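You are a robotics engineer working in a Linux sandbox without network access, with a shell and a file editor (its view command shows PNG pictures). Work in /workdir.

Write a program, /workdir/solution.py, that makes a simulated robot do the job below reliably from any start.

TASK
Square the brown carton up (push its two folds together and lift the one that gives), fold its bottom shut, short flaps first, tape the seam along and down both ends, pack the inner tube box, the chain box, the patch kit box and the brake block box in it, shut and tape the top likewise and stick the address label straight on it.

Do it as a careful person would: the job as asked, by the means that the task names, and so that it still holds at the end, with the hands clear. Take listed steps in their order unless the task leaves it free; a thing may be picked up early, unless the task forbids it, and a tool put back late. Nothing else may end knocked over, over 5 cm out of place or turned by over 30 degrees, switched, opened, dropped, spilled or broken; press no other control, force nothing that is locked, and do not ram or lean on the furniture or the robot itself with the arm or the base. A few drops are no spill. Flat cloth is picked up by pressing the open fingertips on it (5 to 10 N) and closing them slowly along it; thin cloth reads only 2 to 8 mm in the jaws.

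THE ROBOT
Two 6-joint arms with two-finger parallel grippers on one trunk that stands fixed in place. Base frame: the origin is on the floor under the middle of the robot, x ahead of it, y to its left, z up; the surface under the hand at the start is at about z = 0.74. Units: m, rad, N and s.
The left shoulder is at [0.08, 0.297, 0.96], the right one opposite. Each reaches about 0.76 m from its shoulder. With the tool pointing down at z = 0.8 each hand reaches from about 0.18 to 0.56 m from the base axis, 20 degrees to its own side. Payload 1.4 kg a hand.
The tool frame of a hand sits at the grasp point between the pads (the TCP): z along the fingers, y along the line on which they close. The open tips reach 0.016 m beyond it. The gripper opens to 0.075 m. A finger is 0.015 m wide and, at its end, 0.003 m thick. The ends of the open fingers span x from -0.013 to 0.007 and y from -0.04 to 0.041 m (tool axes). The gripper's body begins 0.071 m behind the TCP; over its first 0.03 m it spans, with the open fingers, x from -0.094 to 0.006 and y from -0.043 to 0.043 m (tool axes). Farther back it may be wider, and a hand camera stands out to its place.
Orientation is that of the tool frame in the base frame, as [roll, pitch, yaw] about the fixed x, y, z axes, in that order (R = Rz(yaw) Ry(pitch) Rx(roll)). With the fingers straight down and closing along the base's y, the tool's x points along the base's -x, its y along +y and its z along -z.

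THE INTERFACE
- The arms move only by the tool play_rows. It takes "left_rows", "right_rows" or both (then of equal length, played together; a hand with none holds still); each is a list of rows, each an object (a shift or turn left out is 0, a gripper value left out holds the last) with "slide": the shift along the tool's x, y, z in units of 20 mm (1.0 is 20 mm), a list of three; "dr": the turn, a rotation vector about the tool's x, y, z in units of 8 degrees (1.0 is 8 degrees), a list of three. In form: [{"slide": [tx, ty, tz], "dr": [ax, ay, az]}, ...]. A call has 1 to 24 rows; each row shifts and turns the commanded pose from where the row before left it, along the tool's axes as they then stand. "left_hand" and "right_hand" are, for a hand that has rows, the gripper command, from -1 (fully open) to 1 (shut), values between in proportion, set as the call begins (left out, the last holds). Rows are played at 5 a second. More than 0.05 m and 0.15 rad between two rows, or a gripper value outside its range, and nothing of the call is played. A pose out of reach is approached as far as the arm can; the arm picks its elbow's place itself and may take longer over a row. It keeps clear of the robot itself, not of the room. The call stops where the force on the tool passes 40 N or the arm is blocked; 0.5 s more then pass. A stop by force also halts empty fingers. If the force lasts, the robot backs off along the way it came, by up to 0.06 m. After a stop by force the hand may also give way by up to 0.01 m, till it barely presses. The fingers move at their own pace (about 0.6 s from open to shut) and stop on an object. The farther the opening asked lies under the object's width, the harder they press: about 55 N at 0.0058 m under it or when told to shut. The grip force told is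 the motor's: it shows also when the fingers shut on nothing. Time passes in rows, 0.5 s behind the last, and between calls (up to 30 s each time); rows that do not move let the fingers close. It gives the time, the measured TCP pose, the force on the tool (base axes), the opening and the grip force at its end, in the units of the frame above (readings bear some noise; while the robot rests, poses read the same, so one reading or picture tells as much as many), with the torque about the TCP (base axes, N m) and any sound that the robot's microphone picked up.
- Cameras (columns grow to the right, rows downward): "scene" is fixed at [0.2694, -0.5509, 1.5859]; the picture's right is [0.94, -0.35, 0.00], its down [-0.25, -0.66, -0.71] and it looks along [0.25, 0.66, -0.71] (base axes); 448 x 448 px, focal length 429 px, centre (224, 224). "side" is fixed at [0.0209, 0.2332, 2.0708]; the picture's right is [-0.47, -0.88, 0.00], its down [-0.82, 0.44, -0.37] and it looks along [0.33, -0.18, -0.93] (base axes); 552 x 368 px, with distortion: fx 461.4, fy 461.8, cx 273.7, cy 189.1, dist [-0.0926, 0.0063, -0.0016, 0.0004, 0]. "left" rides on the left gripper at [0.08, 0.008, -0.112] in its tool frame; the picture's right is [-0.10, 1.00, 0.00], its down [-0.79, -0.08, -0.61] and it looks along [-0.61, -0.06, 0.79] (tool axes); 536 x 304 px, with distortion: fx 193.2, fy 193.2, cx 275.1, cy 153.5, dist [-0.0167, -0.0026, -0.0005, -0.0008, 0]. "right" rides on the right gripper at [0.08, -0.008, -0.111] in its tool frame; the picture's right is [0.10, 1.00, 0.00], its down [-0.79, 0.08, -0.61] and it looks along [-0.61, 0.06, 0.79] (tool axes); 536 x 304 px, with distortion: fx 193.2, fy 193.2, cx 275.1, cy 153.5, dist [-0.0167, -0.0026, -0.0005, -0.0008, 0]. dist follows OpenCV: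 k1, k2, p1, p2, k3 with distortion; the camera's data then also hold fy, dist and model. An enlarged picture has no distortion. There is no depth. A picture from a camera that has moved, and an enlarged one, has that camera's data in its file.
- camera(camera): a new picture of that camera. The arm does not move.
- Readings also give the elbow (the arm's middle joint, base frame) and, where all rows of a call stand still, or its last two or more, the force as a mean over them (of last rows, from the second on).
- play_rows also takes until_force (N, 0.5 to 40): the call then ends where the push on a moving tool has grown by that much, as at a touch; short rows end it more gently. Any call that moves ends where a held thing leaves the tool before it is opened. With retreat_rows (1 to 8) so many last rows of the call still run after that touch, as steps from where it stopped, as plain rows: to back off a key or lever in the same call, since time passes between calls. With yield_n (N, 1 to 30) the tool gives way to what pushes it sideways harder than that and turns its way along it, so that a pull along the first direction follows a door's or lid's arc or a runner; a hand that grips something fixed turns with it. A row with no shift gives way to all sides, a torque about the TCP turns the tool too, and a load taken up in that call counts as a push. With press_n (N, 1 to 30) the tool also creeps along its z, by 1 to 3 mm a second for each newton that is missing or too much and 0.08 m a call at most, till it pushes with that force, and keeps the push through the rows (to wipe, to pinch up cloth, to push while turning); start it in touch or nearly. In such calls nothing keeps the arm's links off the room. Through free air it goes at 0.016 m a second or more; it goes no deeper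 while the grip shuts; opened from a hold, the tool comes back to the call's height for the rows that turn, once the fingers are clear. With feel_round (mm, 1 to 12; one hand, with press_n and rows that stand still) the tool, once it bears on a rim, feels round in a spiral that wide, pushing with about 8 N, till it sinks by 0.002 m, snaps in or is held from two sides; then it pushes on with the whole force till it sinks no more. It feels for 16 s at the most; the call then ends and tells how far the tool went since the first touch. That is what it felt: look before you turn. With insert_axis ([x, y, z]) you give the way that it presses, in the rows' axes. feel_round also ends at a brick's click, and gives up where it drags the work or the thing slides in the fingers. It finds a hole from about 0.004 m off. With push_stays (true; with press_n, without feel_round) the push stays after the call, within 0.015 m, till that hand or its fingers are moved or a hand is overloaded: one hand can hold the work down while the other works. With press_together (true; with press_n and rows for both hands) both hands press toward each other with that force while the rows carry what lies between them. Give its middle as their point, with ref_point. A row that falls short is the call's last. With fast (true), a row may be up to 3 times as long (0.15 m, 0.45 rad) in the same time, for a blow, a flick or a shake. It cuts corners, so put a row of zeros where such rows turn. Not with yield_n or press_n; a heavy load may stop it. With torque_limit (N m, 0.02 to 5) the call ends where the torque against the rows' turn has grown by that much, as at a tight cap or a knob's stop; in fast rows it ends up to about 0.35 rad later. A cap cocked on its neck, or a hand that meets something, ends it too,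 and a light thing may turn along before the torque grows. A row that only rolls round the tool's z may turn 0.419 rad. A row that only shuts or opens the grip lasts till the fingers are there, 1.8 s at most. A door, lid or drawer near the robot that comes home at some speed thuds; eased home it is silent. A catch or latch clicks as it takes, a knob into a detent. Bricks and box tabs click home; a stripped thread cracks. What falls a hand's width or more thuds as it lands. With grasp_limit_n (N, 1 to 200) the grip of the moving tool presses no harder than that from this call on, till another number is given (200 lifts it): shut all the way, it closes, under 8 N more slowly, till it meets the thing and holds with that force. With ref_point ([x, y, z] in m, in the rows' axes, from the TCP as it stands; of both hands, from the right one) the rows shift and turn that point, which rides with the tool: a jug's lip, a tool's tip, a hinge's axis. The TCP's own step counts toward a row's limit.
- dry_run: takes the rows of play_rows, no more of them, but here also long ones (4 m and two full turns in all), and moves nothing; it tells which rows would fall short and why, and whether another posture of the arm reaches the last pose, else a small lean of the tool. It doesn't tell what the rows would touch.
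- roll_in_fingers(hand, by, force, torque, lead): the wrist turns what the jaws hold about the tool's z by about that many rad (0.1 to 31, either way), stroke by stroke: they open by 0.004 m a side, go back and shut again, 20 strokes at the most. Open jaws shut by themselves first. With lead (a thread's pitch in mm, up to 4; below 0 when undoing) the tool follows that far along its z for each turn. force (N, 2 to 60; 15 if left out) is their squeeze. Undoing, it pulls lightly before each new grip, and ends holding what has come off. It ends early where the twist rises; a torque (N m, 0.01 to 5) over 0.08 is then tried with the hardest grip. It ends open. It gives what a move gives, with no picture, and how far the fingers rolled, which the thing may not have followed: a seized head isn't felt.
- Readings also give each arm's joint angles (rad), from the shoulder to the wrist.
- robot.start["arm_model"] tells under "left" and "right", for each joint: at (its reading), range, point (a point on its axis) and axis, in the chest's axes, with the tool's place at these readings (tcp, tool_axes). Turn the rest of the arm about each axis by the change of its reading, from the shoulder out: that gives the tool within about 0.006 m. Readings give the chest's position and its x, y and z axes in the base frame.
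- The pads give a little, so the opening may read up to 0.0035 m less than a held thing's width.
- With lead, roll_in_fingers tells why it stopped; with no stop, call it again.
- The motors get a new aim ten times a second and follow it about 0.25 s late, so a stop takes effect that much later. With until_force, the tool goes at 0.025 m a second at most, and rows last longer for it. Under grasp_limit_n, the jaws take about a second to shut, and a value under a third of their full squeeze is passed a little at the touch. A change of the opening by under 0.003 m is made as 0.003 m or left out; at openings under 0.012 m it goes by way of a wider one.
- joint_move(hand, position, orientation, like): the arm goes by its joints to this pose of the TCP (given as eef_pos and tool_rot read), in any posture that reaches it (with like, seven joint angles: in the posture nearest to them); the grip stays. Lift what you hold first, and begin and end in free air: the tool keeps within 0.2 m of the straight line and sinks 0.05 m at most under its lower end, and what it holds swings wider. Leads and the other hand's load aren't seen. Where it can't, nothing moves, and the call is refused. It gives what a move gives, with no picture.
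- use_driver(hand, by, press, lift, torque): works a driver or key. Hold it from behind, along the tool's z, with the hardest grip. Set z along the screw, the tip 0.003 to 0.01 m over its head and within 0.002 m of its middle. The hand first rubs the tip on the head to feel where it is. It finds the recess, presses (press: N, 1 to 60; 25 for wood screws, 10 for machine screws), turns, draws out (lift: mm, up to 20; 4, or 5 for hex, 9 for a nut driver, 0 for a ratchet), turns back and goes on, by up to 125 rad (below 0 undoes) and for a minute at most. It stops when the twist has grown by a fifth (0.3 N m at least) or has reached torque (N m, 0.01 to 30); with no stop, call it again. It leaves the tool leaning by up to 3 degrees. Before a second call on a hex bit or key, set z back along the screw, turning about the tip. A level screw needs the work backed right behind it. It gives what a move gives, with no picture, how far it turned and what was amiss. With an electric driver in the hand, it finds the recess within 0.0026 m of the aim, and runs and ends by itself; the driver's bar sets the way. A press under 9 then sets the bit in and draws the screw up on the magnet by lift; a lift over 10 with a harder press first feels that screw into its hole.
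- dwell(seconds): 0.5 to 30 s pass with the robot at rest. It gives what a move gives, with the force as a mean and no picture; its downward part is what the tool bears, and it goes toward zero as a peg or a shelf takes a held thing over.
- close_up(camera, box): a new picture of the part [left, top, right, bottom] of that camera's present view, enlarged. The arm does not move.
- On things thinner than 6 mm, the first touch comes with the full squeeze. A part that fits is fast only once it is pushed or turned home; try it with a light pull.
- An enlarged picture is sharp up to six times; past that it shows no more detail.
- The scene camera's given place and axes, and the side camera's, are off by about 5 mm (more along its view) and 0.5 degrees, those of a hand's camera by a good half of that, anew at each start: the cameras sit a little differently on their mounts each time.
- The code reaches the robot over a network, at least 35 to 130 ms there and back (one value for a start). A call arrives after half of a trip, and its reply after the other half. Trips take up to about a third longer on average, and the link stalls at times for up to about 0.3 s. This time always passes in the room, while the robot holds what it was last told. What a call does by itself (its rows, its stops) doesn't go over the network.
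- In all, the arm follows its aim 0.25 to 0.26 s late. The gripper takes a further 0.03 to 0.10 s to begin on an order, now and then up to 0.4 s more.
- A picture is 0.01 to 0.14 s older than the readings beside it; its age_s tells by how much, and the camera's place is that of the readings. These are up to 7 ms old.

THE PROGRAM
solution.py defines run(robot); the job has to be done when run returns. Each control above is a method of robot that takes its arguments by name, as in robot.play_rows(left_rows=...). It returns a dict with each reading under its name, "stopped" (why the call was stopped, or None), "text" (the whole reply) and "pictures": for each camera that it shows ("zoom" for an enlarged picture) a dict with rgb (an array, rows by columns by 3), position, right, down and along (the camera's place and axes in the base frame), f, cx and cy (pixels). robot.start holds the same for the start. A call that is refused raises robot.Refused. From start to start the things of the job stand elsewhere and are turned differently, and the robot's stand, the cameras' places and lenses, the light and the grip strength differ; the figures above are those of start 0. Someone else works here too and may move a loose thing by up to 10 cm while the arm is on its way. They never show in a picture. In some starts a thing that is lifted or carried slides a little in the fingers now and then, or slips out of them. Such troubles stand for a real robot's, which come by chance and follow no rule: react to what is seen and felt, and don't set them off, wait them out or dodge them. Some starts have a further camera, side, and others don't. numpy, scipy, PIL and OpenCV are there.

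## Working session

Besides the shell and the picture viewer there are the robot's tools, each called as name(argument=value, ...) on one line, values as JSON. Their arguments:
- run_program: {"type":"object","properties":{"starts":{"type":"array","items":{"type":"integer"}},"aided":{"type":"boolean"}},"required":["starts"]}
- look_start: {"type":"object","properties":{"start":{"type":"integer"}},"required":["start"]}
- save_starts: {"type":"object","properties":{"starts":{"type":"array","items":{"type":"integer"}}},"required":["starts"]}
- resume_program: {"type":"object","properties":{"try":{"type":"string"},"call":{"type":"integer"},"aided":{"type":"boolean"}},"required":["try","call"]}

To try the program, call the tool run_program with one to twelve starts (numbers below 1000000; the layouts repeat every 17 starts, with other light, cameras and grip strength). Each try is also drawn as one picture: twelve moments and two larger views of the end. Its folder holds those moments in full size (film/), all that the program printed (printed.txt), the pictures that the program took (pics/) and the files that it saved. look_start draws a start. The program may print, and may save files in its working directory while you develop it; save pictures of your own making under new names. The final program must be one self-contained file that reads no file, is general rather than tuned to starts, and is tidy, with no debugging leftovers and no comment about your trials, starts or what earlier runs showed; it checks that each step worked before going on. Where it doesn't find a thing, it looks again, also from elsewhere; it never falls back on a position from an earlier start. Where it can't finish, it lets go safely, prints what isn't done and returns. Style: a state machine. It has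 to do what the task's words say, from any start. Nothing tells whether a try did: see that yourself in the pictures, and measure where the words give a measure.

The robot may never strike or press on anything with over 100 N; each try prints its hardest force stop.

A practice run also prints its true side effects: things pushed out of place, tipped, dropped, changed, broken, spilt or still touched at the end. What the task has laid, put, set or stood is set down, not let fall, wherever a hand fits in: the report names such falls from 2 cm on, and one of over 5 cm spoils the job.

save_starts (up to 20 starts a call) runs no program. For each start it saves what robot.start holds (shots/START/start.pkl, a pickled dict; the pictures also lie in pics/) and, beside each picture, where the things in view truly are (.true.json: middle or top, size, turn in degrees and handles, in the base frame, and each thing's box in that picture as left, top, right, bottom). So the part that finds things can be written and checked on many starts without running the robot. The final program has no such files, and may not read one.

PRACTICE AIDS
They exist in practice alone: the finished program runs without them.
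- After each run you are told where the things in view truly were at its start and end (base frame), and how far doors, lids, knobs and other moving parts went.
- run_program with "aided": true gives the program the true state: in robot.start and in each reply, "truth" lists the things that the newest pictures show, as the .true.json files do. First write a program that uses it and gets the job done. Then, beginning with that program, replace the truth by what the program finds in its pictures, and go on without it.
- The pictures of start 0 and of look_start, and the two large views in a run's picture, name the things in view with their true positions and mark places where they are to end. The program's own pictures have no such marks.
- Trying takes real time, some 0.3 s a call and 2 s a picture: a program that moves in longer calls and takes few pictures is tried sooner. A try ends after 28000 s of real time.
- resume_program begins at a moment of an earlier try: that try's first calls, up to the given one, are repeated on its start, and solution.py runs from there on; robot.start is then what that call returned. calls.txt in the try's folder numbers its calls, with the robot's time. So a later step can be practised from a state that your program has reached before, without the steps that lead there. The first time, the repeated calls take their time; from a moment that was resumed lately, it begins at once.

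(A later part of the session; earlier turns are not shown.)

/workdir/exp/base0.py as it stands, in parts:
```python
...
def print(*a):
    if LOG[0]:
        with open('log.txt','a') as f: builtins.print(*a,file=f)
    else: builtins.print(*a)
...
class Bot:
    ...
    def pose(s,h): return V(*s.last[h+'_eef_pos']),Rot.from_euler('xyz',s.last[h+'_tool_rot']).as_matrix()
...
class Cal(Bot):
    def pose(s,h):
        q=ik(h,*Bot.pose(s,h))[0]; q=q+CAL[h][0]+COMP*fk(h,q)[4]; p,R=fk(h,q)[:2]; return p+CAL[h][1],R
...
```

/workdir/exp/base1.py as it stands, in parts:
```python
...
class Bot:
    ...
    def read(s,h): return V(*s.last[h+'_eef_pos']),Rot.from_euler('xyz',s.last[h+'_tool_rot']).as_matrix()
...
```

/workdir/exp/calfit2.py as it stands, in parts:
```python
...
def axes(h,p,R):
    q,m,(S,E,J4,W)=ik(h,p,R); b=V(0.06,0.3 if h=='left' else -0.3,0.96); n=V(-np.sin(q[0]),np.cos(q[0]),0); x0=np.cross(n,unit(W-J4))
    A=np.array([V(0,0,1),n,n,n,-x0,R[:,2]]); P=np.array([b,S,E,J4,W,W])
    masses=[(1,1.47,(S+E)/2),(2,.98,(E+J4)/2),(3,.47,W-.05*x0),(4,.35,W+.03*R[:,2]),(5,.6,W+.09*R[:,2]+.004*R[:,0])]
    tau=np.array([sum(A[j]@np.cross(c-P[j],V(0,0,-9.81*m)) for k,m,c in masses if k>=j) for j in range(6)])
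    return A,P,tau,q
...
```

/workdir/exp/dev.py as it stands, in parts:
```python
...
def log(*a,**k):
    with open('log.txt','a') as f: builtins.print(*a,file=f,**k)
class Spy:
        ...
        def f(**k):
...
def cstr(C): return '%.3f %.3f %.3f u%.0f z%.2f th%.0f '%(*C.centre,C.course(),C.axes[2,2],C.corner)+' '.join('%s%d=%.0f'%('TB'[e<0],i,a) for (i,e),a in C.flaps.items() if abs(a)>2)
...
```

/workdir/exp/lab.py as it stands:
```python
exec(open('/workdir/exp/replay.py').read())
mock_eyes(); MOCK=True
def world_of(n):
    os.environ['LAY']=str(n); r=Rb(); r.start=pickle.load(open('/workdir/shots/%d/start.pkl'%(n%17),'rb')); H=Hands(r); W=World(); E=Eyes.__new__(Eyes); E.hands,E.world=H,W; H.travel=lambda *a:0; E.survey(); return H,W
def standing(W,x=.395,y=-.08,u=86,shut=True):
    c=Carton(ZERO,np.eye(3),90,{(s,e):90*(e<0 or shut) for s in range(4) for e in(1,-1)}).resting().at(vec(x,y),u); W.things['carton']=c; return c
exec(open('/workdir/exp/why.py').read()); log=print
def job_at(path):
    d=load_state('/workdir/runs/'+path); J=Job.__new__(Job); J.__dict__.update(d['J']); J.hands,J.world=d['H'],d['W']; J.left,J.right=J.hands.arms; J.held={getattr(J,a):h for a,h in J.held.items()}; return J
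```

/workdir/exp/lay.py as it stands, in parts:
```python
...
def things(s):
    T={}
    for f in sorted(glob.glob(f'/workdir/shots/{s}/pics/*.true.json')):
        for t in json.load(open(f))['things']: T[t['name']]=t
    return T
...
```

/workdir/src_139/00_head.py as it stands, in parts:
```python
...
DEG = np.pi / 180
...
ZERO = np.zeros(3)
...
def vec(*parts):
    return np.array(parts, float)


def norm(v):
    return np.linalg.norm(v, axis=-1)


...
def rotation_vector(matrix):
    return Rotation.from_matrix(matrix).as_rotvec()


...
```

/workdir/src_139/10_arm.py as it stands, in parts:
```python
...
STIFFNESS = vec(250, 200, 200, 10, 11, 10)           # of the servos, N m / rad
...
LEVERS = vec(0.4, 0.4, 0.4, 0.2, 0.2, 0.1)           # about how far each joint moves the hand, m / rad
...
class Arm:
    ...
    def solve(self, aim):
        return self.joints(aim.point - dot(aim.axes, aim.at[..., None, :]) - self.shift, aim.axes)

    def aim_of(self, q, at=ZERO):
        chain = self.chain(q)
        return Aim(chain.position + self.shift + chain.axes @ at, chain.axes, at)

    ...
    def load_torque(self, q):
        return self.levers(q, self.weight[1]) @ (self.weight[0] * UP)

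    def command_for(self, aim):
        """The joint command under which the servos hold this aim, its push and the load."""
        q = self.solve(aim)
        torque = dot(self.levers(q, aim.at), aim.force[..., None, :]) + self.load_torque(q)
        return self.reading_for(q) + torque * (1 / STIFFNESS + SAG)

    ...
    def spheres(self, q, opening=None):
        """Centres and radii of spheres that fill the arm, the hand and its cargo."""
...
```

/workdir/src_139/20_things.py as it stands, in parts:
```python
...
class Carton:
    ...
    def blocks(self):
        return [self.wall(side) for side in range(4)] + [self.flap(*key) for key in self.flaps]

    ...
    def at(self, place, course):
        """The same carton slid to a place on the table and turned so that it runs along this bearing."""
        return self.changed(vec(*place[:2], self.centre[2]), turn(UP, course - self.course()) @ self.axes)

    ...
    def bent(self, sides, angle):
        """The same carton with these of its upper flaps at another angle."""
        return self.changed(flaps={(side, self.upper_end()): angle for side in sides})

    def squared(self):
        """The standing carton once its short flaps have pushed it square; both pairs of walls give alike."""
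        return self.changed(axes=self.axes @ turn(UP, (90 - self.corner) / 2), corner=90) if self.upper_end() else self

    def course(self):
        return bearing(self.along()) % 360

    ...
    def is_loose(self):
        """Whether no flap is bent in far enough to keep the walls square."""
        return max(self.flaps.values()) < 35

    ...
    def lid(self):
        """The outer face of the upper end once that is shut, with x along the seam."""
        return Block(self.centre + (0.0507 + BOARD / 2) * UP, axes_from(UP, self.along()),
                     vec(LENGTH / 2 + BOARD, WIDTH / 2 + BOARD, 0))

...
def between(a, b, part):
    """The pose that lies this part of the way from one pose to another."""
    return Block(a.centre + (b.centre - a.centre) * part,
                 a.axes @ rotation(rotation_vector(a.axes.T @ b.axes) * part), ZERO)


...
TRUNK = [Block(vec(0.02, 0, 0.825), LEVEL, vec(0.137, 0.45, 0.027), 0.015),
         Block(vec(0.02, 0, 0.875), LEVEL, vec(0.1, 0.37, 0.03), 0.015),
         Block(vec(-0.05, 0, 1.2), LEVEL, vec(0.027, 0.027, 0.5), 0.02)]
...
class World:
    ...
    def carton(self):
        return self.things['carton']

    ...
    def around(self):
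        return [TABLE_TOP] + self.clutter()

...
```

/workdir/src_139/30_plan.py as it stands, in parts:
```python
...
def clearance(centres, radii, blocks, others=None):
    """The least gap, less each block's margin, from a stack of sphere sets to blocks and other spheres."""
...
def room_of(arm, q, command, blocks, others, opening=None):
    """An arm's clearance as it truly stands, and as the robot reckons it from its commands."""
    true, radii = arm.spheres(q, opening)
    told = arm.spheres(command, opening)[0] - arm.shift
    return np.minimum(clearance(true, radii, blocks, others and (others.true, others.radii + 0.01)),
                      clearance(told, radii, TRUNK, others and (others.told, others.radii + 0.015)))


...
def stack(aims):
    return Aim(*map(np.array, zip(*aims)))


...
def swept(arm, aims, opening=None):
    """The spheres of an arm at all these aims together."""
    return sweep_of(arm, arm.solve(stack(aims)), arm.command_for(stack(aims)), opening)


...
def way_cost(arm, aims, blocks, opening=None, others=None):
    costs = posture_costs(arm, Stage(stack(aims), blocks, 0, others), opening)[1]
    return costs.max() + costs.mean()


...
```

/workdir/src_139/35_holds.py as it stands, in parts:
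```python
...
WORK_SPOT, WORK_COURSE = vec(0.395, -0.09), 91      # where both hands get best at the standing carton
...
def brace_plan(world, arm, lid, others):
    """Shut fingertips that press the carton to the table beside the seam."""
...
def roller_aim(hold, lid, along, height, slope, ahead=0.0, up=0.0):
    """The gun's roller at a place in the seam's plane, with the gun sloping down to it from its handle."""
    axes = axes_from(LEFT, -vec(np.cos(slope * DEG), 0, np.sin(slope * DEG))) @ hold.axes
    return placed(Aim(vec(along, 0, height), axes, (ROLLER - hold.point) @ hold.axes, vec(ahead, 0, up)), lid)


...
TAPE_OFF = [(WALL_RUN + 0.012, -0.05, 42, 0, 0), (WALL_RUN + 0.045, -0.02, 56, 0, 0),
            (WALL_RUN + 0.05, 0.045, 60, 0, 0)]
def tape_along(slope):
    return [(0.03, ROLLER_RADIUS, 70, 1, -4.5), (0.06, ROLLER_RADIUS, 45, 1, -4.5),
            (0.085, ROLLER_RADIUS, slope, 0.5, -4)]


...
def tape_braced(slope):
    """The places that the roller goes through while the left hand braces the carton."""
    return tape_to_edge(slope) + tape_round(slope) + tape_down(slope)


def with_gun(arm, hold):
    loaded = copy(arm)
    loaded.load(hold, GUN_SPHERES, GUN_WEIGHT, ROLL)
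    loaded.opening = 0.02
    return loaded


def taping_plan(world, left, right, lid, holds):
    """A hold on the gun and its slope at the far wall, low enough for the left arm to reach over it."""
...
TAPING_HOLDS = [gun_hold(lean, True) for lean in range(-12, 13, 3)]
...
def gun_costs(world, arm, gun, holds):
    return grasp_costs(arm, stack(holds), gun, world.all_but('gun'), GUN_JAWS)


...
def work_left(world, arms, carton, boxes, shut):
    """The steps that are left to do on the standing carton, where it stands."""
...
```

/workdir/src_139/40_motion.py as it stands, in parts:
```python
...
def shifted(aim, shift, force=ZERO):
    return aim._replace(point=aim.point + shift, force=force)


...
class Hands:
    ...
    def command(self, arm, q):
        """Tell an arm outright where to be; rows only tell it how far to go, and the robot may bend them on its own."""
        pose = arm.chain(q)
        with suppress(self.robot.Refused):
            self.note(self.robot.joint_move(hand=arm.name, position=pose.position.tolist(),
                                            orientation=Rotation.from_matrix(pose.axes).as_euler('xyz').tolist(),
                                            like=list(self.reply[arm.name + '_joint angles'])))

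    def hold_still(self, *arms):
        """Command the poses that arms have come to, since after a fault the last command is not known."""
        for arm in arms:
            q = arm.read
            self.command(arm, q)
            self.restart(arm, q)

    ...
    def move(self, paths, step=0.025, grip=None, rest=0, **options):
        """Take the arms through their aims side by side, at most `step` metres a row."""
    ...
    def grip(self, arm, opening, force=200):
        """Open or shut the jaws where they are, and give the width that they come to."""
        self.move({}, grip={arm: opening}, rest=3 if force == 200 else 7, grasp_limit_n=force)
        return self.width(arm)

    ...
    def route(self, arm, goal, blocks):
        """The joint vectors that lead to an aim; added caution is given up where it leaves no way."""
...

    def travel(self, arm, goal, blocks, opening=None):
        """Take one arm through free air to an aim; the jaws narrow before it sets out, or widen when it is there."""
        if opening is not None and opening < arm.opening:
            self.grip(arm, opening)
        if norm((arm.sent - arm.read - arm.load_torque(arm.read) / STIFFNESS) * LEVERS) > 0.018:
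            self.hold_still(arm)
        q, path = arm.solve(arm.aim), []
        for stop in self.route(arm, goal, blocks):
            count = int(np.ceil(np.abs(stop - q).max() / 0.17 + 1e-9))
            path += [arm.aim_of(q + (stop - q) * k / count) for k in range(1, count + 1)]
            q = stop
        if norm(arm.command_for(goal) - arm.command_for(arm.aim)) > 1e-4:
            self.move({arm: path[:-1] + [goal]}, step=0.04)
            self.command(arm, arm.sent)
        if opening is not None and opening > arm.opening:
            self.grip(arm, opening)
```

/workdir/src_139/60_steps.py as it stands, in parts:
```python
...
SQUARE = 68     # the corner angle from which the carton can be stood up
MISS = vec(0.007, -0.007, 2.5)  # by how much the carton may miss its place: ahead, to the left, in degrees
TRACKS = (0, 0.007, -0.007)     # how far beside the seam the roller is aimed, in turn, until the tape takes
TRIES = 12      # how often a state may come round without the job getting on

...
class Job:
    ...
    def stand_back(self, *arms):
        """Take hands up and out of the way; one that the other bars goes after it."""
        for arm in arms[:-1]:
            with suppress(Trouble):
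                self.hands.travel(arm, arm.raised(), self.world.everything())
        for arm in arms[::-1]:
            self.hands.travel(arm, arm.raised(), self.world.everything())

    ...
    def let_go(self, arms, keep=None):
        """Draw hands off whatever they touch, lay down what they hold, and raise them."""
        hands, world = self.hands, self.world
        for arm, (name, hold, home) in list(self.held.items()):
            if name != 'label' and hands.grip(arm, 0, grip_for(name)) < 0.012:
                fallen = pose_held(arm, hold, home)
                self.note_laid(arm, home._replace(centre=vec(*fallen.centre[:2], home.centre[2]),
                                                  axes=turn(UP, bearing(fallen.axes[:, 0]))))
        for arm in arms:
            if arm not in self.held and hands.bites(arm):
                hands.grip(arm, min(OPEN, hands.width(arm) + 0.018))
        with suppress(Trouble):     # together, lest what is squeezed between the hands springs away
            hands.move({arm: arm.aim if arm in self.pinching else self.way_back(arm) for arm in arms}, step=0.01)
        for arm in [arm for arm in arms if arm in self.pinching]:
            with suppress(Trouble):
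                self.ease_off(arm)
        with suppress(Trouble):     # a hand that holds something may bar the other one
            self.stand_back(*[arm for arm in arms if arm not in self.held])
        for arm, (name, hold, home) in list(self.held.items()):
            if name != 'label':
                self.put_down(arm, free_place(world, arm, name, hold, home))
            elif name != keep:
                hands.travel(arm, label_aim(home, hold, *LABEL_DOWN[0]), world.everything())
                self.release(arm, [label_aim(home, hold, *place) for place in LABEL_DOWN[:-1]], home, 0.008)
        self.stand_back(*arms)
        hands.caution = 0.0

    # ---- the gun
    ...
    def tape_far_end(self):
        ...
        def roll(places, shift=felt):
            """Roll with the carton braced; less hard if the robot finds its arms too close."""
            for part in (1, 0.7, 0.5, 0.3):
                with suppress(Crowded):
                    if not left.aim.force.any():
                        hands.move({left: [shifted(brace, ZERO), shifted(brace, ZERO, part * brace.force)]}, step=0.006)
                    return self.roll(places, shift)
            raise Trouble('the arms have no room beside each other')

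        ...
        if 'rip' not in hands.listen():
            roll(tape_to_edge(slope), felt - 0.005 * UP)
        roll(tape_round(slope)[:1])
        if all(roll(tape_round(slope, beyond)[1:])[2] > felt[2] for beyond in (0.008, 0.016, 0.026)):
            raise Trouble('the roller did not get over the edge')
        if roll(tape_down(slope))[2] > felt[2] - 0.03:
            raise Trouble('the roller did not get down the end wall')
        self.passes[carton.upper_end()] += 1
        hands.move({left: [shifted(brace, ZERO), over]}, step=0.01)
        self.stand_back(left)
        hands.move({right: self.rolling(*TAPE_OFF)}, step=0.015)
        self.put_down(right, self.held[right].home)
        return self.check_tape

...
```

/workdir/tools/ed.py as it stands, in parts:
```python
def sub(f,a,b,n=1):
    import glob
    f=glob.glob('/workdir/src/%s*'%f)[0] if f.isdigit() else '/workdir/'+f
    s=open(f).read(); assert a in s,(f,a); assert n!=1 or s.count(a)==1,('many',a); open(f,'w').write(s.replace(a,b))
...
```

```bash
cd /workdir; sed -n 176,263p src/20_things.py; cat > exp/t171.py <<'EOF'
exec(open('/workdir/exp/lab.py').read())
import sys
for path in ['139_start171/state307.pkl','139_start167/state313.pkl','139_start169/state380.pkl']:
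    J=job_at(path); W=J.world; R=J.right; L=J.left
    hold=J.held[R].hold; lid=W.carton.lid()
    print(path, cstr(W.carton), 'edge',round(W.table_edge,3), taping_plan(W,L,R,lid,[hold])[0][1], taping_plan(W,L,R,lid,[hold])[1])
    for slope in range(-10,36,5):
        ld=with_gun(R,hold)
        way=[roller_aim(hold,lid,*p) for p in tape_along(slope)+tape_braced(slope)+TAPE_OFF]
        a=stack(way); q=ld.solve(a); c=ld.command_for(a)
        sp,r=ld.spheres(q); told=ld.spheres(c)[0]-ld.shift
        gt=clearance(sp[:,:,None],r[:,None],TRUNK); gc=clearance(told[:,:,None],r[:,None],TRUNK)
        gk=clearance(sp[:,-11:,None],r[-11:,None],W.carton.blocks())
        sw=swept(ld,way[3:-3]); br,bc=brace_plan(W,L,lid,sw)
        ql=L.solve(stack(br)); cl=L.command_for(stack(br))
        print(slope,'way %.1f'%way_cost(ld,way,W.around()),'trunk true %.0f told %.0f'%(gt.min()*1e3,gc.min()*1e3),np.unravel_index(gc.argmin(),gc.shape),len(r),'carton %.0f'%(gk.min()*1e3),np.unravel_index(gk.argmin(),gk.shape),'brace %.1f'%bc,(room_of(L,ql,cl,[],sw,0)*1e3).round(), ((br[1].point-lid.centre)@lid.axes).round(2))
EOF
OMP_NUM_THREADS=1 python3 exp/t171.py 2>&1 | sed 's/np.int64//g' | tail -40
```

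```text
LEVEL = np.eye(3)
ORIGIN = Block(ZERO, LEVEL, ZERO)
TABLE_SIZE = vec(0.65, 1.2)
TABLE_TOP = Block(vec(0.7, 0, TABLE - 0.1), LEVEL, vec(0.7, 1, 0.1), 0.003)
TRUNK = [Block(vec(0.02, 0, 0.825), LEVEL, vec(0.137, 0.45, 0.027), 0.015),
         Block(vec(0.02, 0, 0.875), LEVEL, vec(0.1, 0.37, 0.03), 0.015),
         Block(vec(-0.05, 0, 1.2), LEVEL, vec(0.027, 0.027, 0.5), 0.02)]
# Where things may stand before anything has been looked at: on the table, at its back and at its ends.
UNSEEN = TRUNK + [TABLE_TOP._replace(margin=0.1), Block(vec(0.8, 0, TABLE), LEVEL, vec(0.22, 1, 0.23)),
                  Block(vec(0.7, 0.49, 1), LEVEL, vec(0.5, 0.1, 1)), Block(vec(0.7, -0.65, 1), LEVEL, vec(0.5, 0.1, 1))]


def gun_blocks(gun):
    parts = [Block(ROLL, turn(UP, angle), vec(0.05, 0.029, 0.029), 0.003) for angle in (0, 60, 120)]
    parts += [Block(vec(0.11, -0.028, 0), turn(UP, -30), vec(0.052, 0.018, 0.029), 0.003),
              Block(HANDLE, LEVEL, HANDLE_HALF, 0.002)]
    return [moved(part, ORIGIN, gun) for part in parts]


def load_of(name, thing):
    """Spheres that fill a carried thing, its weight, and its point of balance."""
    if name == 'gun':
        return GUN_SPHERES, GUN_WEIGHT, ROLL
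    if name == 'label':
        return LABEL_SPHERES, 0, ZERO
    return np.c_[corners_of(ORIGIN._replace(half=thing.half - 0.008)), np.full(8, 0.012)], BOX_WEIGHTS[name], ZERO


def blocks_of(name, thing):
    if name == 'carton':
        return thing.blocks()
    return gun_blocks(thing) if name == 'gun' else [thing._replace(margin=0.01 if name == 'sign' else 0.004)]


class World:
    """Where the things on the table were last seen, by name; what is held, packed or stuck on is left out."""

    def __init__(self):
        self.things = {}
        self.slots = dict(SLOTS)
        self.walls = []
        self.table_edge = None

    @property
    def carton(self):
        return self.things['carton']

    def changed(self, name, thing):
        """The world as it would be with one thing at another pose."""
        world = copy(self)
        world.things = {**self.things, name: thing}
        return world

    def roll_over(self, name):
        """Note that a box lies on another of its long faces than was thought; it is then packed that way."""
        box, slot = self.things[name], self.slots[name]
        half, rise = box.half[[0, 2, 1]], (box.half[1] - box.half[2]) * UP
        self.things[name] = box._replace(centre=box.centre + rise, half=half)
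        for other, above in self.slots.items():
            if above.centre[0] * slot.centre[0] > 0 and above.centre[2] > slot.centre[2]:
                self.slots[other] = above._replace(centre=above.centre + 2 * rise)
        self.slots[name] = slot._replace(centre=slot.centre + rise, half=half)

    def screens(self, *names):
        """What may hide these things from a camera."""
        return TRUNK + [block for name, thing in self.things.items() if name not in names
                        for block in blocks_of(name, thing)]

    def all_but(self, *names):
        """The obstacles on and round the table, without these things."""
        return self.walls + self.screens(*names)

    def clutter(self):
        return self.all_but('carton')

    def around(self):
        return [TABLE_TOP] + self.clutter()

    def everything(self):
        return [TABLE_TOP] + self.all_but()

    def has_room_for(self, carton, gap=0.012):
        """Whether the carton would stand firmly on the table and clear of everything else."""
        lattice = np.stack(grid((0,), np.linspace(-1, 1, 9), np.linspace(-1, 1, 4)), -1)
        points = np.vstack([block.centre + (lattice * block.half) @ block.axes.T for block in carton.blocks()])
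        return carton.centre[0] > self.table_edge + 0.075 and clearance(points, 0, self.clutter()) > gap


139_start171/state307.pkl 0.386 -0.097 0.870 u94 z-1.00 th89 T0=-7 B0=90 B1=90 B2=90 T3=2 B3=90 edge 0.215 -5 56.67901081378474
-10 way 6142.0 trunk true -18 told -17 ((9), (53)) 61 carton 117 ((3), (4)) brace 0.3 [14. 12.] [0.02 0.05 0.  ]
-5 way 55.1 trunk true 1 told -0 ((10), (54)) 61 carton 123 ((3), (4)) brace 1.4 [6. 4.] [0.02 0.05 0.  ]
0 way 1.0 trunk true 13 told 7 ((10), (53)) 61 carton 131 ((3), (4)) brace 79.2 [ 1. -3.] [0.02 0.05 0.  ]
5 way 0.8 trunk true 23 told 20 ((10), (53)) 61 carton 141 ((3), (4)) brace 7607.5 [ -5. -16.] [0.06 0.05 0.  ]
10 way 0.8 trunk true 37 told 36 ((9), (53)) 61 carton 147 ((3), (3)) brace 7613.8 [ -5. -28.] [0.02 0.05 0.  ]
15 way 0.7 trunk true 49 told 49 ((7), (60)) 61 carton 155 ((3), (3)) brace 10108.4 [-10. -15.] [0.02 0.05 0.  ]
20 way 0.7 trunk true 57 told 57 ((7), (60)) 61 carton 161 ((9), (4)) brace 10110.8 [-17. -21.] [0.06 0.05 0.  ]
25 way 0.6 trunk true 64 told 64 ((7), (60)) 61 carton 167 ((9), (4)) brace 10112.6 [-23. -24.] [0.06 0.05 0.  ]
30 way 0.6 trunk true 71 told 71 ((7), (60)) 61 carton 169 ((9), (3)) brace 10115.1 [-28. -25.] [0.06 0.05 0.  ]
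35 way 0.5 trunk true 78 told 78 ((7), (60)) 61 carton 171 ((9), (3)) brace 10120.4 [-30. -36.] [0.06 0.05 0.  ]
139_start167/state313.pkl 0.393 -0.102 0.870 u88 z-1.00 th87 T0=-11 B0=90 B1=90 B2=90 T3=5 B3=90 edge 0.215 0 0.47708984810528543
-10 way 0.1 trunk true 11 told 19 ((9), (60)) 61 carton 105 ((3), (4)) brace 0.2 [12. 14.] [0.02 0.05 0.  ]
-5 way 0.0 trunk true 21 told 25 ((9), (60)) 61 carton 110 ((3), (3)) brace 0.4 [13.  8.] [0.02 0.05 0.  ]
0 way 0.0 trunk true 32 told 31 ((7), (60)) 61 carton 114 ((3), (3)) brace 0.4 [11.  8.] [0.02 0.05 0.  ]
5 way 0.0 trunk true 40 told 37 ((7), (60)) 61 carton 118 ((3), (3)) brace 0.8 [6. 6.] [0.02 0.05 0.  ]
10 way 0.0 trunk true 46 told 44 ((7), (60)) 61 carton 122 ((3), (3)) brace 1.4 [6. 5.] [0.02 0.05 0.  ]
15 way 0.0 trunk true 53 told 50 ((7), (60)) 61 carton 128 ((3), (3)) brace 1.8 [5. 3.] [-0.02  0.05  0.  ]
20 way 0.0 trunk true 59 told 56 ((7), (60)) 61 carton 131 ((9), (4)) brace 77.5 [ 6. -1.] [-0.02  0.05  0.  ]
25 way 0.0 trunk true 65 told 62 ((7), (60)) 61 carton 131 ((9), (3)) brace 78.7 [ 1. -6.] [-0.02  0.05  0.  ]
30 way 0.0 trunk true 71 told 68 ((7), (60)) 61 carton 129 ((9), (3)) brace 10106.3 [ -9. -12.] [-0.02  0.05  0.  ]
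35 way 0.0 trunk true 77 told 74 ((7), (60)) 61 carton 128 ((9), (3)) brace 10109.0 [-15. -18.] [0.02 0.05 0.  ]
139_start169/state380.pkl 0.414 -0.095 0.870 u86 z-1.00 th86 B0=90 B1=90 T2=-4 B2=90 T3=4 B3=90 edge 0.26 5 1.1927127817808811
-10 way 1.5 trunk true 7 told 8 ((7), (60)) 61 carton 105 ((3), (4)) brace 0.3 [19. 11.] [0.02 0.05 0.  ]
-5 way 0.7 trunk true 15 told 14 ((7), (60)) 61 carton 109 ((3), (3)) brace 0.8 [12.  5.] [0.02 0.05 0.  ]
0 way 0.3 trunk true 22 told 21 ((7), (60)) 61 carton 112 ((3), (3)) brace 1.0 [16.  9.] [-0.02  0.05  0.  ]
5 way 0.1 trunk true 29 told 28 ((7), (60)) 61 carton 115 ((3), (3)) brace 1.0 [17.  9.] [-0.02  0.05  0.  ]
10 way 0.0 trunk true 36 told 35 ((7), (60)) 61 carton 120 ((3), (3)) brace 0.8 [16. 13.] [-0.02  0.05  0.  ]
15 way 0.0 trunk true 43 told 42 ((7), (60)) 61 carton 124 ((9), (4)) brace 0.9 [19. 10.] [-0.02  0.05  0.  ]
20 way 0.0 trunk true 49 told 48 ((7), (60)) 61 carton 127 ((9), (4)) brace 1.1 [18.  8.] [-0.02  0.05  0.  ]
25 way 0.0 trunk true 56 told 55 ((7), (60)) 61 carton 128 ((9), (3)) brace 1.7 [9. 3.] [-0.02  0.05  0.  ]
30 way 0.0 trunk true 62 told 61 ((7), (60)) 61 carton 126 ((9), (3)) brace 7579.0 [ 1. -6.] [-0.02  0.05  0.  ]
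35 way 0.0 trunk true 68 told 67 ((7), (60)) 61 carton 124 ((9), (3)) brace 7606.4 [ -1. -15.] [0.02 0.05 0.  ]
```

```bash
cd /workdir; sed -n 383,447p src/60_steps.py; grep -n "def work_left" -A32 src/35_holds.py; source tools/f.sh; f 139_start171 178 307 150 | grep -v "^   " | head -30; cat > exp/t171.py <<'EOF'
exec(open('/workdir/exp/lab.py').read())
J=job_at('139_start171/state276.pkl'); W=J.world; R=J.right; L=J.left
print([(lambda p:(p[0][1],round(p[1],1)))(taping_plan(W,L,R,W.carton.lid(),[h])) for h in TAPING_HOLDS])
print(gun_costs(W,R,W.things['gun'],TAPING_HOLDS).round(1))
J=job_at('139_start171/state307.pkl'); h=J.held[J.right].hold
for t in TAPING_HOLDS: print(((h.point-t.point)*1e3).round(), (rotation_vector(t.axes.T@h.axes)/DEG).round(1))
print(J.right.offset/DEG, J.left.offset/DEG)
EOF
OMP_NUM_THREADS=1 python3 exp/t171.py 2>&1 | sed 's/np.float64//g' | tail -14
```

```text
    def carry(self, goal, tip=0):
        """Squeeze the carton between the fingertips, tip it about its long axis, and set it down at a goal."""
        hands, world = self.hands, self.world

        def plan(carton):
            return {arm: best_of([squeeze_plan(world, arm, tipping(carton, goal, tip))], 'turn the carton')
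                    for arm in hands.arms}

        paths = dict(zip(hands.arms, self.approach('carton', plan, 0)))
        if world.carton.corner < SQUARE:
            raise Trouble('the carton has not stayed square')
        self.intended = [tipping(world.carton, goal, tip)[-1].resting()]
        self.shifts = 0 if tip else self.shifts + 1
        hands.move({arm: path[:3] for arm, path in paths.items()}, step=0.005)
        hands.move({arm: path[3:-3] for arm, path in paths.items()}, step=0.01)
        hands.move({arm: path[-3:] for arm, path in paths.items()}, step=0.006)
        return self.eyes.find('carton', *self.intended, world.carton.toward(goal, 1))

    def places(self, carton):
        """Poses on the table that have room for this carton, each with a cost for lying far from the best."""
        course = WORK_COURSE + carton.course() - carton.squared().course()
        poses = [carton.at(WORK_SPOT + 0.02 * vec(ahead, left), course + more)
                 for ahead, left, more in product(range(-4, 5), range(-3, 4), (-8, -5, -2.5, 0))]
        return [(pose, 40 * norm(pose.centre[:2] - WORK_SPOT) + 0.15 * abs(pose.course() - course))
                for pose in poses if self.world.has_room_for(pose, 0.02)]

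    def work_place(self, carton, cost_of_getting, detour=np.inf):
        """The best of the places to which this carton can be got and where the next work can be done on it.

        At the cost of a detour, one will do from which it has to be shifted on.
        """
        def working(pose):
            misses = (pose.at(pose.centre[:2] + way * MISS[:2], pose.course() + way * MISS[2]) for way in (1, -1))
            return strain(self.work_on(pose)) or 1.3 * (not all(self.workable(missed, TIGHT) for missed in misses))

        def rate(pose):
            getting = strain([lambda: cost_of_getting(pose)])
            return pose, getting + (getting < UNFIT and min(working(pose), detour))

        return best_of([search(self.places(carton), rate, 0, 60)], 'work on the carton')

    def lay_on_side(self):
        """Tip the standing carton onto a wall, where it can then be stood on its other end."""
        world, arms, carton = self.world, self.hands.arms, self.world.carton

        def rate(option):
            pose, tip = option
            return option, (carrying_cost(world, arms, carton, pose, tip)
                            + carrying_cost(world, arms, pose, pose.tipped(tip), tip))

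        options = [((pose, tip), cost) for tip in (90, -90) for pose, cost in self.places(carton.tipped(tip))]
        if self.carry(*best_of([search(options, rate, 6)], 'turn the carton')).upper_end():
            raise Trouble('the carton did not lie down')
        return self.stand_up

    def stand_up(self):
        """Stand the carton with the right end up, at a place where the next work can be done on it."""
        world, arms, carton = self.world, self.hands.arms, self.world.carton
        tip = tip_for(carton, self.end_in_work())
        goal = self.work_place(carton.tipped(tip), lambda pose: carrying_cost(world, arms, carton, pose, tip),
                               3 if tip else np.inf)
        if self.carry(goal, tip).upper_end() != self.end_in_work():
            raise Trouble('the carton does not stand as it should')
        return self.step_due()

592:def work_left(world, arms, carton, boxes, shut):
593-    """The steps that are left to do on the standing carton, where it stands."""
594-    (left, right), carton = arms, carton.squared().bent(range(4), 0)
595-    steps = [lambda name=name: slot_costs(world, packer_of(arms, name), carton, name).min() for name in boxes]
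596-    if shut and 'label' in world.things:
597-        steps += [lambda: peeling_plan(world, arms, carton.bent(range(4), 90))[1]]
598-    if not shut:
599-        steps += [lambda: taping_plan(world, left, right, carton.lid(), TAPING_HOLDS)[1],
600-                  lambda: min(shutting_cost(world, left, right, carton, first) for first in LONG_SIDES)]
601-    return steps
#178 square_up carton 0.385 -0.073 0.824 u87 z0.00 th85  | off 6 slr 8.98/0.13 0s -1 +1 +1 yaw+0.1 th-1  
=== #178 stand_up t=292 cpu=57 
#190 carry carton 0.385 -0.073 0.824 u87 z0.00 th85  | off 2 slr 8.94/0.11 0s -0 -0 +1 yaw+0.4 th-1 B1-3 
#197 carry carton 0.394 -0.091 0.871 u92 z-1.00 th84  | off 5 slr 7.77/0.08 0s -1 -1 -1 yaw+0.5 th-0 B1+4 B3-3 
=== #197 fold_short_flaps t=330 cpu=66 
#204 fold_short_flaps carton 0.394 -0.091 0.871 u92 z-1.00 th84  | off 5 slr 7.15/0.16 1s -4 +2 -1 yaw+0.1 th-0  
#208 fold_short_flaps carton 0.392 -0.091 0.871 u94 z-1.00 th84 B0=13 T1=-3 B2=18 | off 7 slr 6.63/0.13 0s -3 -0 -1 yaw+0.2 th-1 B3+4 
#214 confirm carton 0.392 -0.096 0.871 u95 z-1.00 th88 B0=64 B2=110 | off 10 slr 7.13/0.14 0s -3 -0 -1 yaw-0.2 th+1 B2-3 
#225 confirm carton 0.391 -0.096 0.871 u95 z-1.00 th88 B0=102 B2=102 | off 2 slr 8.58/0.05 0s -3 -0 -1 yaw-0.1 th+0 T0-3 B3+8 
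=== #225 fold_long_flaps t=373 cpu=71 
#233 pinch carton 0.391 -0.096 0.871 u95 z-1.00 th88 T0=-5 B0=102 B2=102 | off 2 slr 7.24/0.06 0s -3 +2 -1 yaw+0.1 th-1 T0-7 B0+3 B1+3 B2-4 B3+4 
#241 fold_long_flaps carton 0.387 -0.095 0.872 u95 z-1.00 th88 T0=-12 B1=64 | off 6 slr 4.46/0.08 0s -3 +0 -2 yaw+0.5 th+0 B3+6 
#248 pinch carton 0.387 -0.095 0.872 u95 z-1.00 th88 T0=-10 B1=65 | off 1 slr 3.41/0.08 1s -3 -0 -2 yaw+0.7 th+0  
#253 pinch carton 0.387 -0.095 0.872 u95 z-1.00 th88 T0=-9 B1=65 | off 0 slr 3.35/0.07 1s -3 -0 -2 yaw+0.7 th+0  
#262 fold_long_flaps carton 0.385 -0.094 0.872 u95 z-1.00 th88 T0=-10 B1=64 T3=2 B3=30 | off 3 slr 3.77/0.10 1s -4 -0 -2 yaw+0.8 th+0 B3+6 
=== #262 hold_seam t=424 cpu=75 
#276 hold_seam carton 0.389 -0.097 0.871 u94 z-1.00 th88 T3=2 | off 7 slr 5.41/0.08 0s -3 +1 -1 yaw+0.4 th-0 T0-8 <<<<8
=== #276 tape t=444 cpu=75 
#286 take_gun gun [ 0.427 -0.497  0.769] 30 | off 2 slr 1.67/0.08 0s +2 -4 +0 yaw+0.9 
#298 tape carton 0.389 -0.097 0.871 u94 z-1.00 th89 | off 1 sl 4.28/0.08 0s -3 +0 -1 yaw+0.1 th+0 T0-7 
#299 held gun slid [-0.  1. -2.] [-0.   0.7 -0.5] +4 +2 +5 yaw-5.4 tilt-0.7 | +7 +1 +5 yaw-1.5 tilt-0.0 |
=== #307 tape_far_end t=498 cpu=86 
[(5, (105.4)), (0, (138.0)), (0, (163.0)), (-5, (65.0)), (-5, (61.3)), (-5, (61.0)), (0, (105.8)), (25, (10114.0)), (35, (15900.8))]
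[0.5 0.4 0.3 0.2 0.1 0.1 0.1 0.4 0.9]
[ 0.  2. -1.] [ 0.5 15.3  0.6]
[ 0.  2. -1.] [ 0.4 12.3  0.6]
[ 0.  2. -1.] [0.4 9.3 0.6]
[ 0.  2. -1.] [0.4 6.3 0.6]
[ 0.  2. -1.] [0.4 3.3 0.6]
[ 0.  2. -1.] [0.4 0.3 0.6]
[ 0.  2. -1.] [ 0.4 -2.7  0.6]
[ 0.  2. -1.] [ 0.3 -5.7  0.7]
[ 0.  2. -1.] [ 0.3 -8.7  0.7]
[ 0.261  0.427 -0.254  2.106  1.674  1.091] [ 0.558  0.225 -0.154 -0.479 -1.091 -0.584]
```

```bash
cd /workdir; grep -n "WORK_COURSE\|WORK_SPOT" src/*.py | head -3; cat > exp/drift.py <<'EOF'
exec(open('/workdir/exp/lab.py').read())
import glob,re
rows=[]
for d in sorted(glob.glob('/workdir/runs/139_start*')+glob.glob('/workdir/runs/134_start*')):
    st=[(int(m.group(1)),m.group(2)) for m in re.finditer(r'^=== #(\d+) (\w+)',open(d+'/log.txt').read(),re.M)]
    for i,(n,s) in enumerate(st):
        if s=='tape' and st[i-3][1]=='fold_short_flaps':
            try: J=job_at(d.split('/')[-1]+'/state%d.pkl'%n); K=job_at(d.split('/')[-1]+'/state%d.pkl'%st[i-3][0])
            except Exception as e: continue
            c=J.world.carton; k=K.world.carton.squared(); g=J.intended[0].squared() if J.intended else k
            cost=taping_plan(J.world,J.left,J.right,c.lid(),TAPING_HOLDS)[1]
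            print(d[-3:],len(J.taped),st[i-4][1][:8].ljust(8),'goal %.3f %.3f %.1f'%(*g.centre[:2],g.course()),'| stood %+3.0f %+3.0f %+4.1f'%(*(1e3*(k.centre-g.centre)[:2]),k.course()-g.course()),'| tape %+3.0f %+3.0f %+4.1f'%(*(1e3*(c.centre-g.centre)[:2]),c.course()-g.course()),'cost %.1f'%cost)
EOF
OMP_NUM_THREADS=1 python3 exp/drift.py 2>&1 | tail -42
```

```text
src/35_holds.py:4:WORK_SPOT, WORK_COURSE = vec(0.395, -0.09), 91      # where both hands get best at the standing carton
src/35_holds.py:121:        carrying = carrying_cost(world, arms, square, square.at(WORK_SPOT, WORK_COURSE), tip_for(square, BOTTOM))
src/60_steps.py:286:            options.append((pose, 400 * (pose.centre[0] - WORK_SPOT[0]) ** 2 + 10 * way + 2 * (way > 0.003)))
156 0 true_up  goal 0.395 -0.110 88.5 | stood  +4  -5 -0.6 | tape +20  -2 +0.3 cost 1.7
156 1 pack     goal 0.395 -0.110 88.0 | stood  -6  -1 -0.0 | tape  -0  -1 -2.2 cost 2.8
157 0 true_up  goal 0.395 -0.090 86.0 | stood  +6  -2 -0.6 | tape +21  -6 -0.4 cost 1.4
157 1 pack     goal 0.395 -0.090 90.5 | stood  +1  +0 +2.1 | tape  +1  +2 -0.4 cost 1.1
158 0 true_up  goal 0.395 -0.090 86.0 | stood  +7  +0 +0.2 | tape +11  -3 +0.4 cost 0.8
158 1 pack     goal 0.395 -0.090 91.0 | stood  +3  +3 -0.6 | tape  +2  +2 -2.8 cost 2.1
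160 0 true_up  goal 0.395 -0.090 86.0 | stood  +4  +1 +1.0 | tape  +6  -7 +0.2 cost 1.0
160 1 pack     goal 0.395 -0.090 91.0 | stood  +1  +0 -0.4 | tape  +4  +1 -1.7 cost 1.5
161 0 true_up  goal 0.395 -0.090 88.5 | stood  +5  -1 +2.3 | tape  +2  -8 +3.3 cost 1.0
161 1 pack     goal 0.395 -0.090 90.8 | stood  +1  -2 -1.0 | tape  -0  -1 -2.3 cost 1.2
162 0 true_up  goal 0.395 -0.090 86.0 | stood  +8  -1 +1.1 | tape +10  -7 +2.7 cost 0.4
162 1 pack     goal 0.395 -0.090 91.0 | stood  +1  +4 +0.4 | tape  +4  +4 -1.3 cost 1.9
163 0 true_up  goal 0.395 -0.090 88.5 | stood  +4  -6 +1.3 | tape  +6 -12 -0.1 cost 0.8
163 1 pack     goal 0.395 -0.090 91.1 | stood  +0  +0 -0.3 | tape  -0  -1 -0.6 cost 2.9
167 0 stand_up goal 0.395 -0.090 88.3 | stood  -2  +0 +0.7 | tape  -2 -13 +0.8 cost 0.5
167 1 pack     goal 0.395 -0.090 91.0 | stood  -0  +4 -0.4 | tape  -1  +3 -0.8 cost 2.0
168 0 true_up  goal 0.395 -0.090 88.5 | stood  +8  +2 +2.1 | tape  +9  +4 +0.4 cost 0.8
168 1 pack     goal 0.395 -0.090 90.9 | stood  +5  -2 +0.9 | tape  +5  +1 +0.4 cost 1.9
169 0 true_up  goal 0.395 -0.090 86.0 | stood  +9  -3 +0.5 | tape +17  -5 -0.3 cost 1.4
169 1 pack     goal 0.395 -0.090 90.9 | stood  +2  +2 +0.2 | tape  +2  +3 -0.8 cost 1.6
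170 0 take_sto goal 0.372 -0.074 89.6 | stood  +0  +0 +0.0 | tape  -5 -17 +0.4 cost 1.5
170 1 pack     goal 0.395 -0.090 90.9 | stood  -5  +1 -3.0 | tape  -6  +0 -5.4 cost 2.6
171 0 stand_up goal 0.395 -0.090 88.0 | stood  -2  -2 +1.4 | tape  -9  -7 +6.4 cost 105.4
171 1 stand_up goal 0.395 -0.090 91.4 | stood  -1  -1 -2.7 | tape  -1  -0 -5.5 cost 2.9
173 0 stand_up goal 0.395 -0.090 86.0 | stood  -3  -1 +3.0 | tape  -5  -1 +2.5 cost 1.9
173 1 pack     goal 0.395 -0.110 88.3 | stood  -2  +0 -0.5 | tape  -1  -0 -2.4 cost 2.7
174 0 true_up  goal 0.395 -0.090 86.0 | stood  +1  -3 +2.1 | tape  +2  -1 +2.2 cost 0.4
174 1 pack     goal 0.395 -0.090 90.4 | stood  +2  +1 +1.1 | tape  +1  +4 -0.1 cost 1.4
175 0 stand_up goal 0.375 -0.070 88.4 | stood  -1  +3 +0.0 | tape  -4 -15 +5.5 cost 2.2
175 1 pack     goal 0.395 -0.090 91.0 | stood  +2  -0 +1.2 | tape  +3  -1 -0.6 cost 0.9
182 0 stand_up goal 0.395 -0.090 86.0 | stood  -2  -3 +3.6 | tape  -5  -7 +2.9 cost 0.9
182 1 pack     goal 0.395 -0.090 91.0 | stood  +1  -1 -0.3 | tape  +0  -2 -1.4 cost 1.9
183 0 stand_up goal 0.375 -0.070 91.0 | stood  +1  +2 -0.3 | tape  +1  -1 +3.4 cost 162.2
183 1 pack     goal 0.401 -0.089 89.9 | stood  +0  +0 +0.0 | tape  +2  +0 -2.9 cost 2.8
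```

```bash
cd /workdir; cat > exp/map.py <<'EOF'
exec(open('/workdir/exp/lab.py').read())
import sys
J=job_at(sys.argv[1]); W=J.world; c0=W.carton.squared().bent(range(4),0)
for x,y in [(.375,-.07),(.375,-.09),(.385,-.1),(.395,-.07),(.395,-.09),(.395,-.11),(.415,-.09)]:
    o=[]
    for u in (80,83,86,89,92,95):
        c=c0.at(vec(x,y),u)
        t,s=[f() for f in work_left(W,J.hands.arms,c,[],False)]
        o.append('%d: %4.0f/%4.0f'%(u,min(t,9999),min(s,9999)))
    print(x,y,' '.join(o))
EOF
(OMP_NUM_THREADS=1 python3 exp/map.py 139_start171/state276.pkl > /tmp/m1 2>&1 &  OMP_NUM_THREADS=1 python3 exp/map.py 139_start167/state284.pkl > /tmp/m2 2>&1; wait); cat /tmp/m1; echo; cat /tmp/m2; grep -n "def strain" -A14 src/35_holds.py; grep -n "def is_askew" -B1 -A12 src/20_things.py
```

```text
0.375 -0.07 80:   80/  10 83:    3/  10 86:    2/  10 89:    2/  10 92:   80/  10 95: 7615/  10
0.375 -0.09 80:   79/  10 83:    3/  10 86:    2/  10 89:    2/  10 92:   80/  10 95: 7613/  11
0.385 -0.1 80:    3/  10 83:    1/  10 86:    1/  10 89:    2/  10 92:    2/  10 95:   66/  68
0.395 -0.07 80:   80/  10 83:    3/  11 86:    2/  10 89:    2/  11 92:    2/  10 95:   79/  11
0.395 -0.09 80:   79/  10 83:    3/  10 86:    1/  10 89:    1/  10 92:    2/  10 95:   79/  68
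0.395 -0.11 80:    2/  10 83:    2/  10 86:    2/  10 89:    1/  10 92:    2/  11 95:   78/5710
0.415 -0.09 80:    3/  10 83:    2/  10 86:    1/  10 89:    1/  10 92:    1/  11 95:    1/  94

0.375 -0.07 80:  105/  10 83:   79/  10 86:    2/  11 89:    2/  11 92:    2/  10 95:  104/  11
0.375 -0.09 80:    3/  10 83:    2/  10 86:    1/  11 89:    1/  11 92:    2/  11 95:  103/  68
0.385 -0.1 80:    2/  10 83:    1/  10 86:    1/  11 89:    1/  11 92:    2/  11 95:    2/  81
0.395 -0.07 80: 7608/  10 83: 7581/  10 86:    3/  11 89:    2/  11 92:    1/  11 95:    2/  68
0.395 -0.09 80:  104/  10 83:    2/  10 86:    1/  11 89:    0/  11 92:    1/  11 95:    2/  81
0.395 -0.11 80:    2/  10 83:    1/  10 86:    1/  11 89:    0/  11 92:    1/  81 95:    2/6336
0.415 -0.09 80: 7583/  10 83:   79/  10 86:    1/  11 89:    0/  11 92:    1/  81 95:    1/ 138
583:def strain(steps):
584-    """The cost of those steps that are a tight fit or worse; each step is a function that gives its cost."""
585-    total = 0
586-    for step in steps:
587-        cost = total < UNFIT and step()
588-        total += cost * (cost >= TIGHT)
589-    return total
590-
591-
592-def work_left(world, arms, carton, boxes, shut):
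593-    """The steps that are left to do on the standing carton, where it stands."""
594-    (left, right), carton = arms, carton.squared().bent(range(4), 0)
595-    steps = [lambda name=name: slot_costs(world, packer_of(arms, name), carton, name).min() for name in boxes]
596-    if shut and 'label' in world.things:
597-        steps += [lambda: peeling_plan(world, arms, carton.bent(range(4), 90))[1]]
105-
106:    def is_askew(self):
107-        """Whether the walls are so far from square that the short flaps would jam against the long ones."""
108-        return self.is_loose() and abs(self.corner - 90) > 9
109-
110-    def is_shut(self, angle=80):
111-        """Whether the carton stands with both upper long flaps bent in by more than this."""
112-        return self.upper_end() and min(self.flaps[side, self.upper_end()] for side in LONG_SIDES) > angle
113-
114-    def lid(self):
115-        """The outer face of the upper end once that is shut, with x along the seam."""
116-        return Block(self.centre + (0.0507 + BOARD / 2) * UP, axes_from(UP, self.along()),
117-                     vec(LENGTH / 2 + BOARD, WIDTH / 2 + BOARD, 0))
118-
```

```bash
cd /workdir; grep -n "def is_loose" -A4 src/20_things.py; cd tools; python3 - <<'EOF'
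from ed import *
sub('60','''MISS = vec(0.007, -0.007, 2.5)  # by how much the carton may miss its place: ahead, to the left, in degrees
''','''MISS = vec(0.007, -0.007, 2.5)  # by how much the carton may miss its place: ahead, to the left, in degrees
SWING = 5       # how far the open tube may turn to the left, in degrees, as its flaps are folded
''')
sub('60','''        return [(pose, 40 * norm(pose.centre[:2] - WORK_SPOT) + 0.15 * abs(pose.course() - course))
''','''        best = course - SWING * carton.is_loose()
        return [(pose, 40 * norm(pose.centre[:2] - WORK_SPOT) + 0.15 * abs(pose.course() - best))
''')
sub('60','''        self.stand_back(*arms)
        hands.caution = 0.0
''','''        self.stand_back(*arms)
''')
sub('60','''        hands.move({left: [shifted(brace, ZERO), over]}, step=0.01)
        self.stand_back(left)
''','''        with suppress(Crowded):
            hands.move({left: [shifted(brace, ZERO), over]}, step=0.01)
        self.stand_back(left)
''')
between('40','''    def travel(self, arm, goal, blocks, opening=None):''',None,'''    def follow_route(self, arm, goal, blocks):
        if norm((arm.sent - arm.read - arm.load_torque(arm.read) / STIFFNESS) * LEVERS) > 0.018:
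            self.hold_still(arm)
        q, path = arm.solve(arm.aim), []
        for stop in self.route(arm, goal, blocks):
            count = int(np.ceil(np.abs(stop - q).max() / 0.17 + 1e-9))
            path += [arm.aim_of(q + (stop - q) * k / count) for k in range(1, count + 1)]
            q = stop
        if norm(arm.command_for(goal) - arm.command_for(arm.aim)) > 1e-4:
            self.move({arm: path[:-1] + [goal]}, step=0.04)
            self.command(arm, arm.sent)
            self.caution = 0.0

    def travel(self, arm, goal, blocks, opening=None):
        """Take one arm through free air to an aim; the jaws narrow before it sets out, or widen when it is there."""
        if opening is not None and opening < arm.opening:
            self.grip(arm, opening)
        try:
            self.follow_route(arm, goal, blocks)
        except Crowded:
            self.follow_route(arm, goal, blocks)
        if opening is not None and opening > arm.opening:
            self.grip(arm, opening)


''')
EOF
cd ..; tail -32 src/40_motion.py | cat -A | tail -6 | cut -c1-80; diff -r src src_139 | head -70; cat tools/job.sh; cat tools/mockall.sh
```

```text
102:    def is_loose(self):
103-        """Whether no flap is bent in far enough to keep the walls square."""
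104-        return max(self.flaps.values()) < 35
105-
106-    def is_askew(self):
        except Crowded:$
            self.follow_route(arm, goal, blocks)$
        if opening is not None and opening > arm.opening:$
            self.grip(arm, opening)$
$
$
diff -r src/40_motion.py src_139/40_motion.py
198c198,201
<     def follow_route(self, arm, goal, blocks):
---
>     def travel(self, arm, goal, blocks, opening=None):
>         """Take one arm through free air to an aim; the jaws narrow before it sets out, or widen when it is there."""
>         if opening is not None and opening < arm.opening:
>             self.grip(arm, opening)
209,218d211
<             self.caution = 0.0
< 
<     def travel(self, arm, goal, blocks, opening=None):
<         """Take one arm through free air to an aim; the jaws narrow before it sets out, or widen when it is there."""
<         if opening is not None and opening < arm.opening:
<             self.grip(arm, opening)
<         try:
<             self.follow_route(arm, goal, blocks)
<         except Crowded:
<             self.follow_route(arm, goal, blocks)
diff -r src/60_steps.py src_139/60_steps.py
9d8
< SWING = 5       # how far the open tube may turn to the left, in degrees, as its flaps are folded
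228a228
>         hands.caution = 0.0
406,407c406
<         best = course - SWING * carton.is_loose()
<         return [(pose, 40 * norm(pose.centre[:2] - WORK_SPOT) + 0.15 * abs(pose.course() - best))
---
>         return [(pose, 40 * norm(pose.centre[:2] - WORK_SPOT) + 0.15 * abs(pose.course() - course))
662,663c661
<         with suppress(Crowded):
<             hands.move({left: [shifted(brace, ZERO), over]}, step=0.01)
---
>         hands.move({left: [shifted(brace, ZERO), over]}, step=0.01)
#!/bin/bash
# tools/job.sh "python args of drive" [more files]
cd /workdir; A="$1"; shift; cat src/*.py exp/dev.py exp/why.py exp/aid.py exp/drive.py > solution.py; echo "def run(robot): drive(robot,$A)" >> solution.py; cat /dev/null "$@" >> solution.py; python3 -m py_compile solution.py
#!/bin/bash
cd /workdir; export OMP_NUM_THREADS=1; mkdir -p /tmp/m; echo "${@:-$(seq 0 16)}" | tr ' ' '\n' | xargs -P2 -I{} sh -c 'LAY={} python3 tools/mock.py $(({}%17)) > /tmp/m/{}.txt 2>&1'
for n in ${@:-$(seq 0 16)}; do echo "$n: $(grep -c '^===' /tmp/m/$n.txt) $(grep -E 'TROUBLE|Done|Error' /tmp/m/$n.txt | cut -c1-130 | head -3) $(tail -1 /tmp/m/$n.txt | cut -d, -f2)"; done
```

```bash
cd /workdir; tools/job.sh "None,troubles=0"; time tools/mockall.sh 1 7; cat src/*.py > solution.py; python3 -m py_compile solution.py; python3 -m pyflakes solution.py 2>&1 | head; awk 'length>120' solution.py | wc -l
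```

```text
1: 32 PRINT Done.  cpu 80.9
7: 33 PRINT Done.  cpu 68.5
python3.13: No module named pyflakes
0
real	1m21.413s
user	2m28.895s
sys	0m0.334s
```

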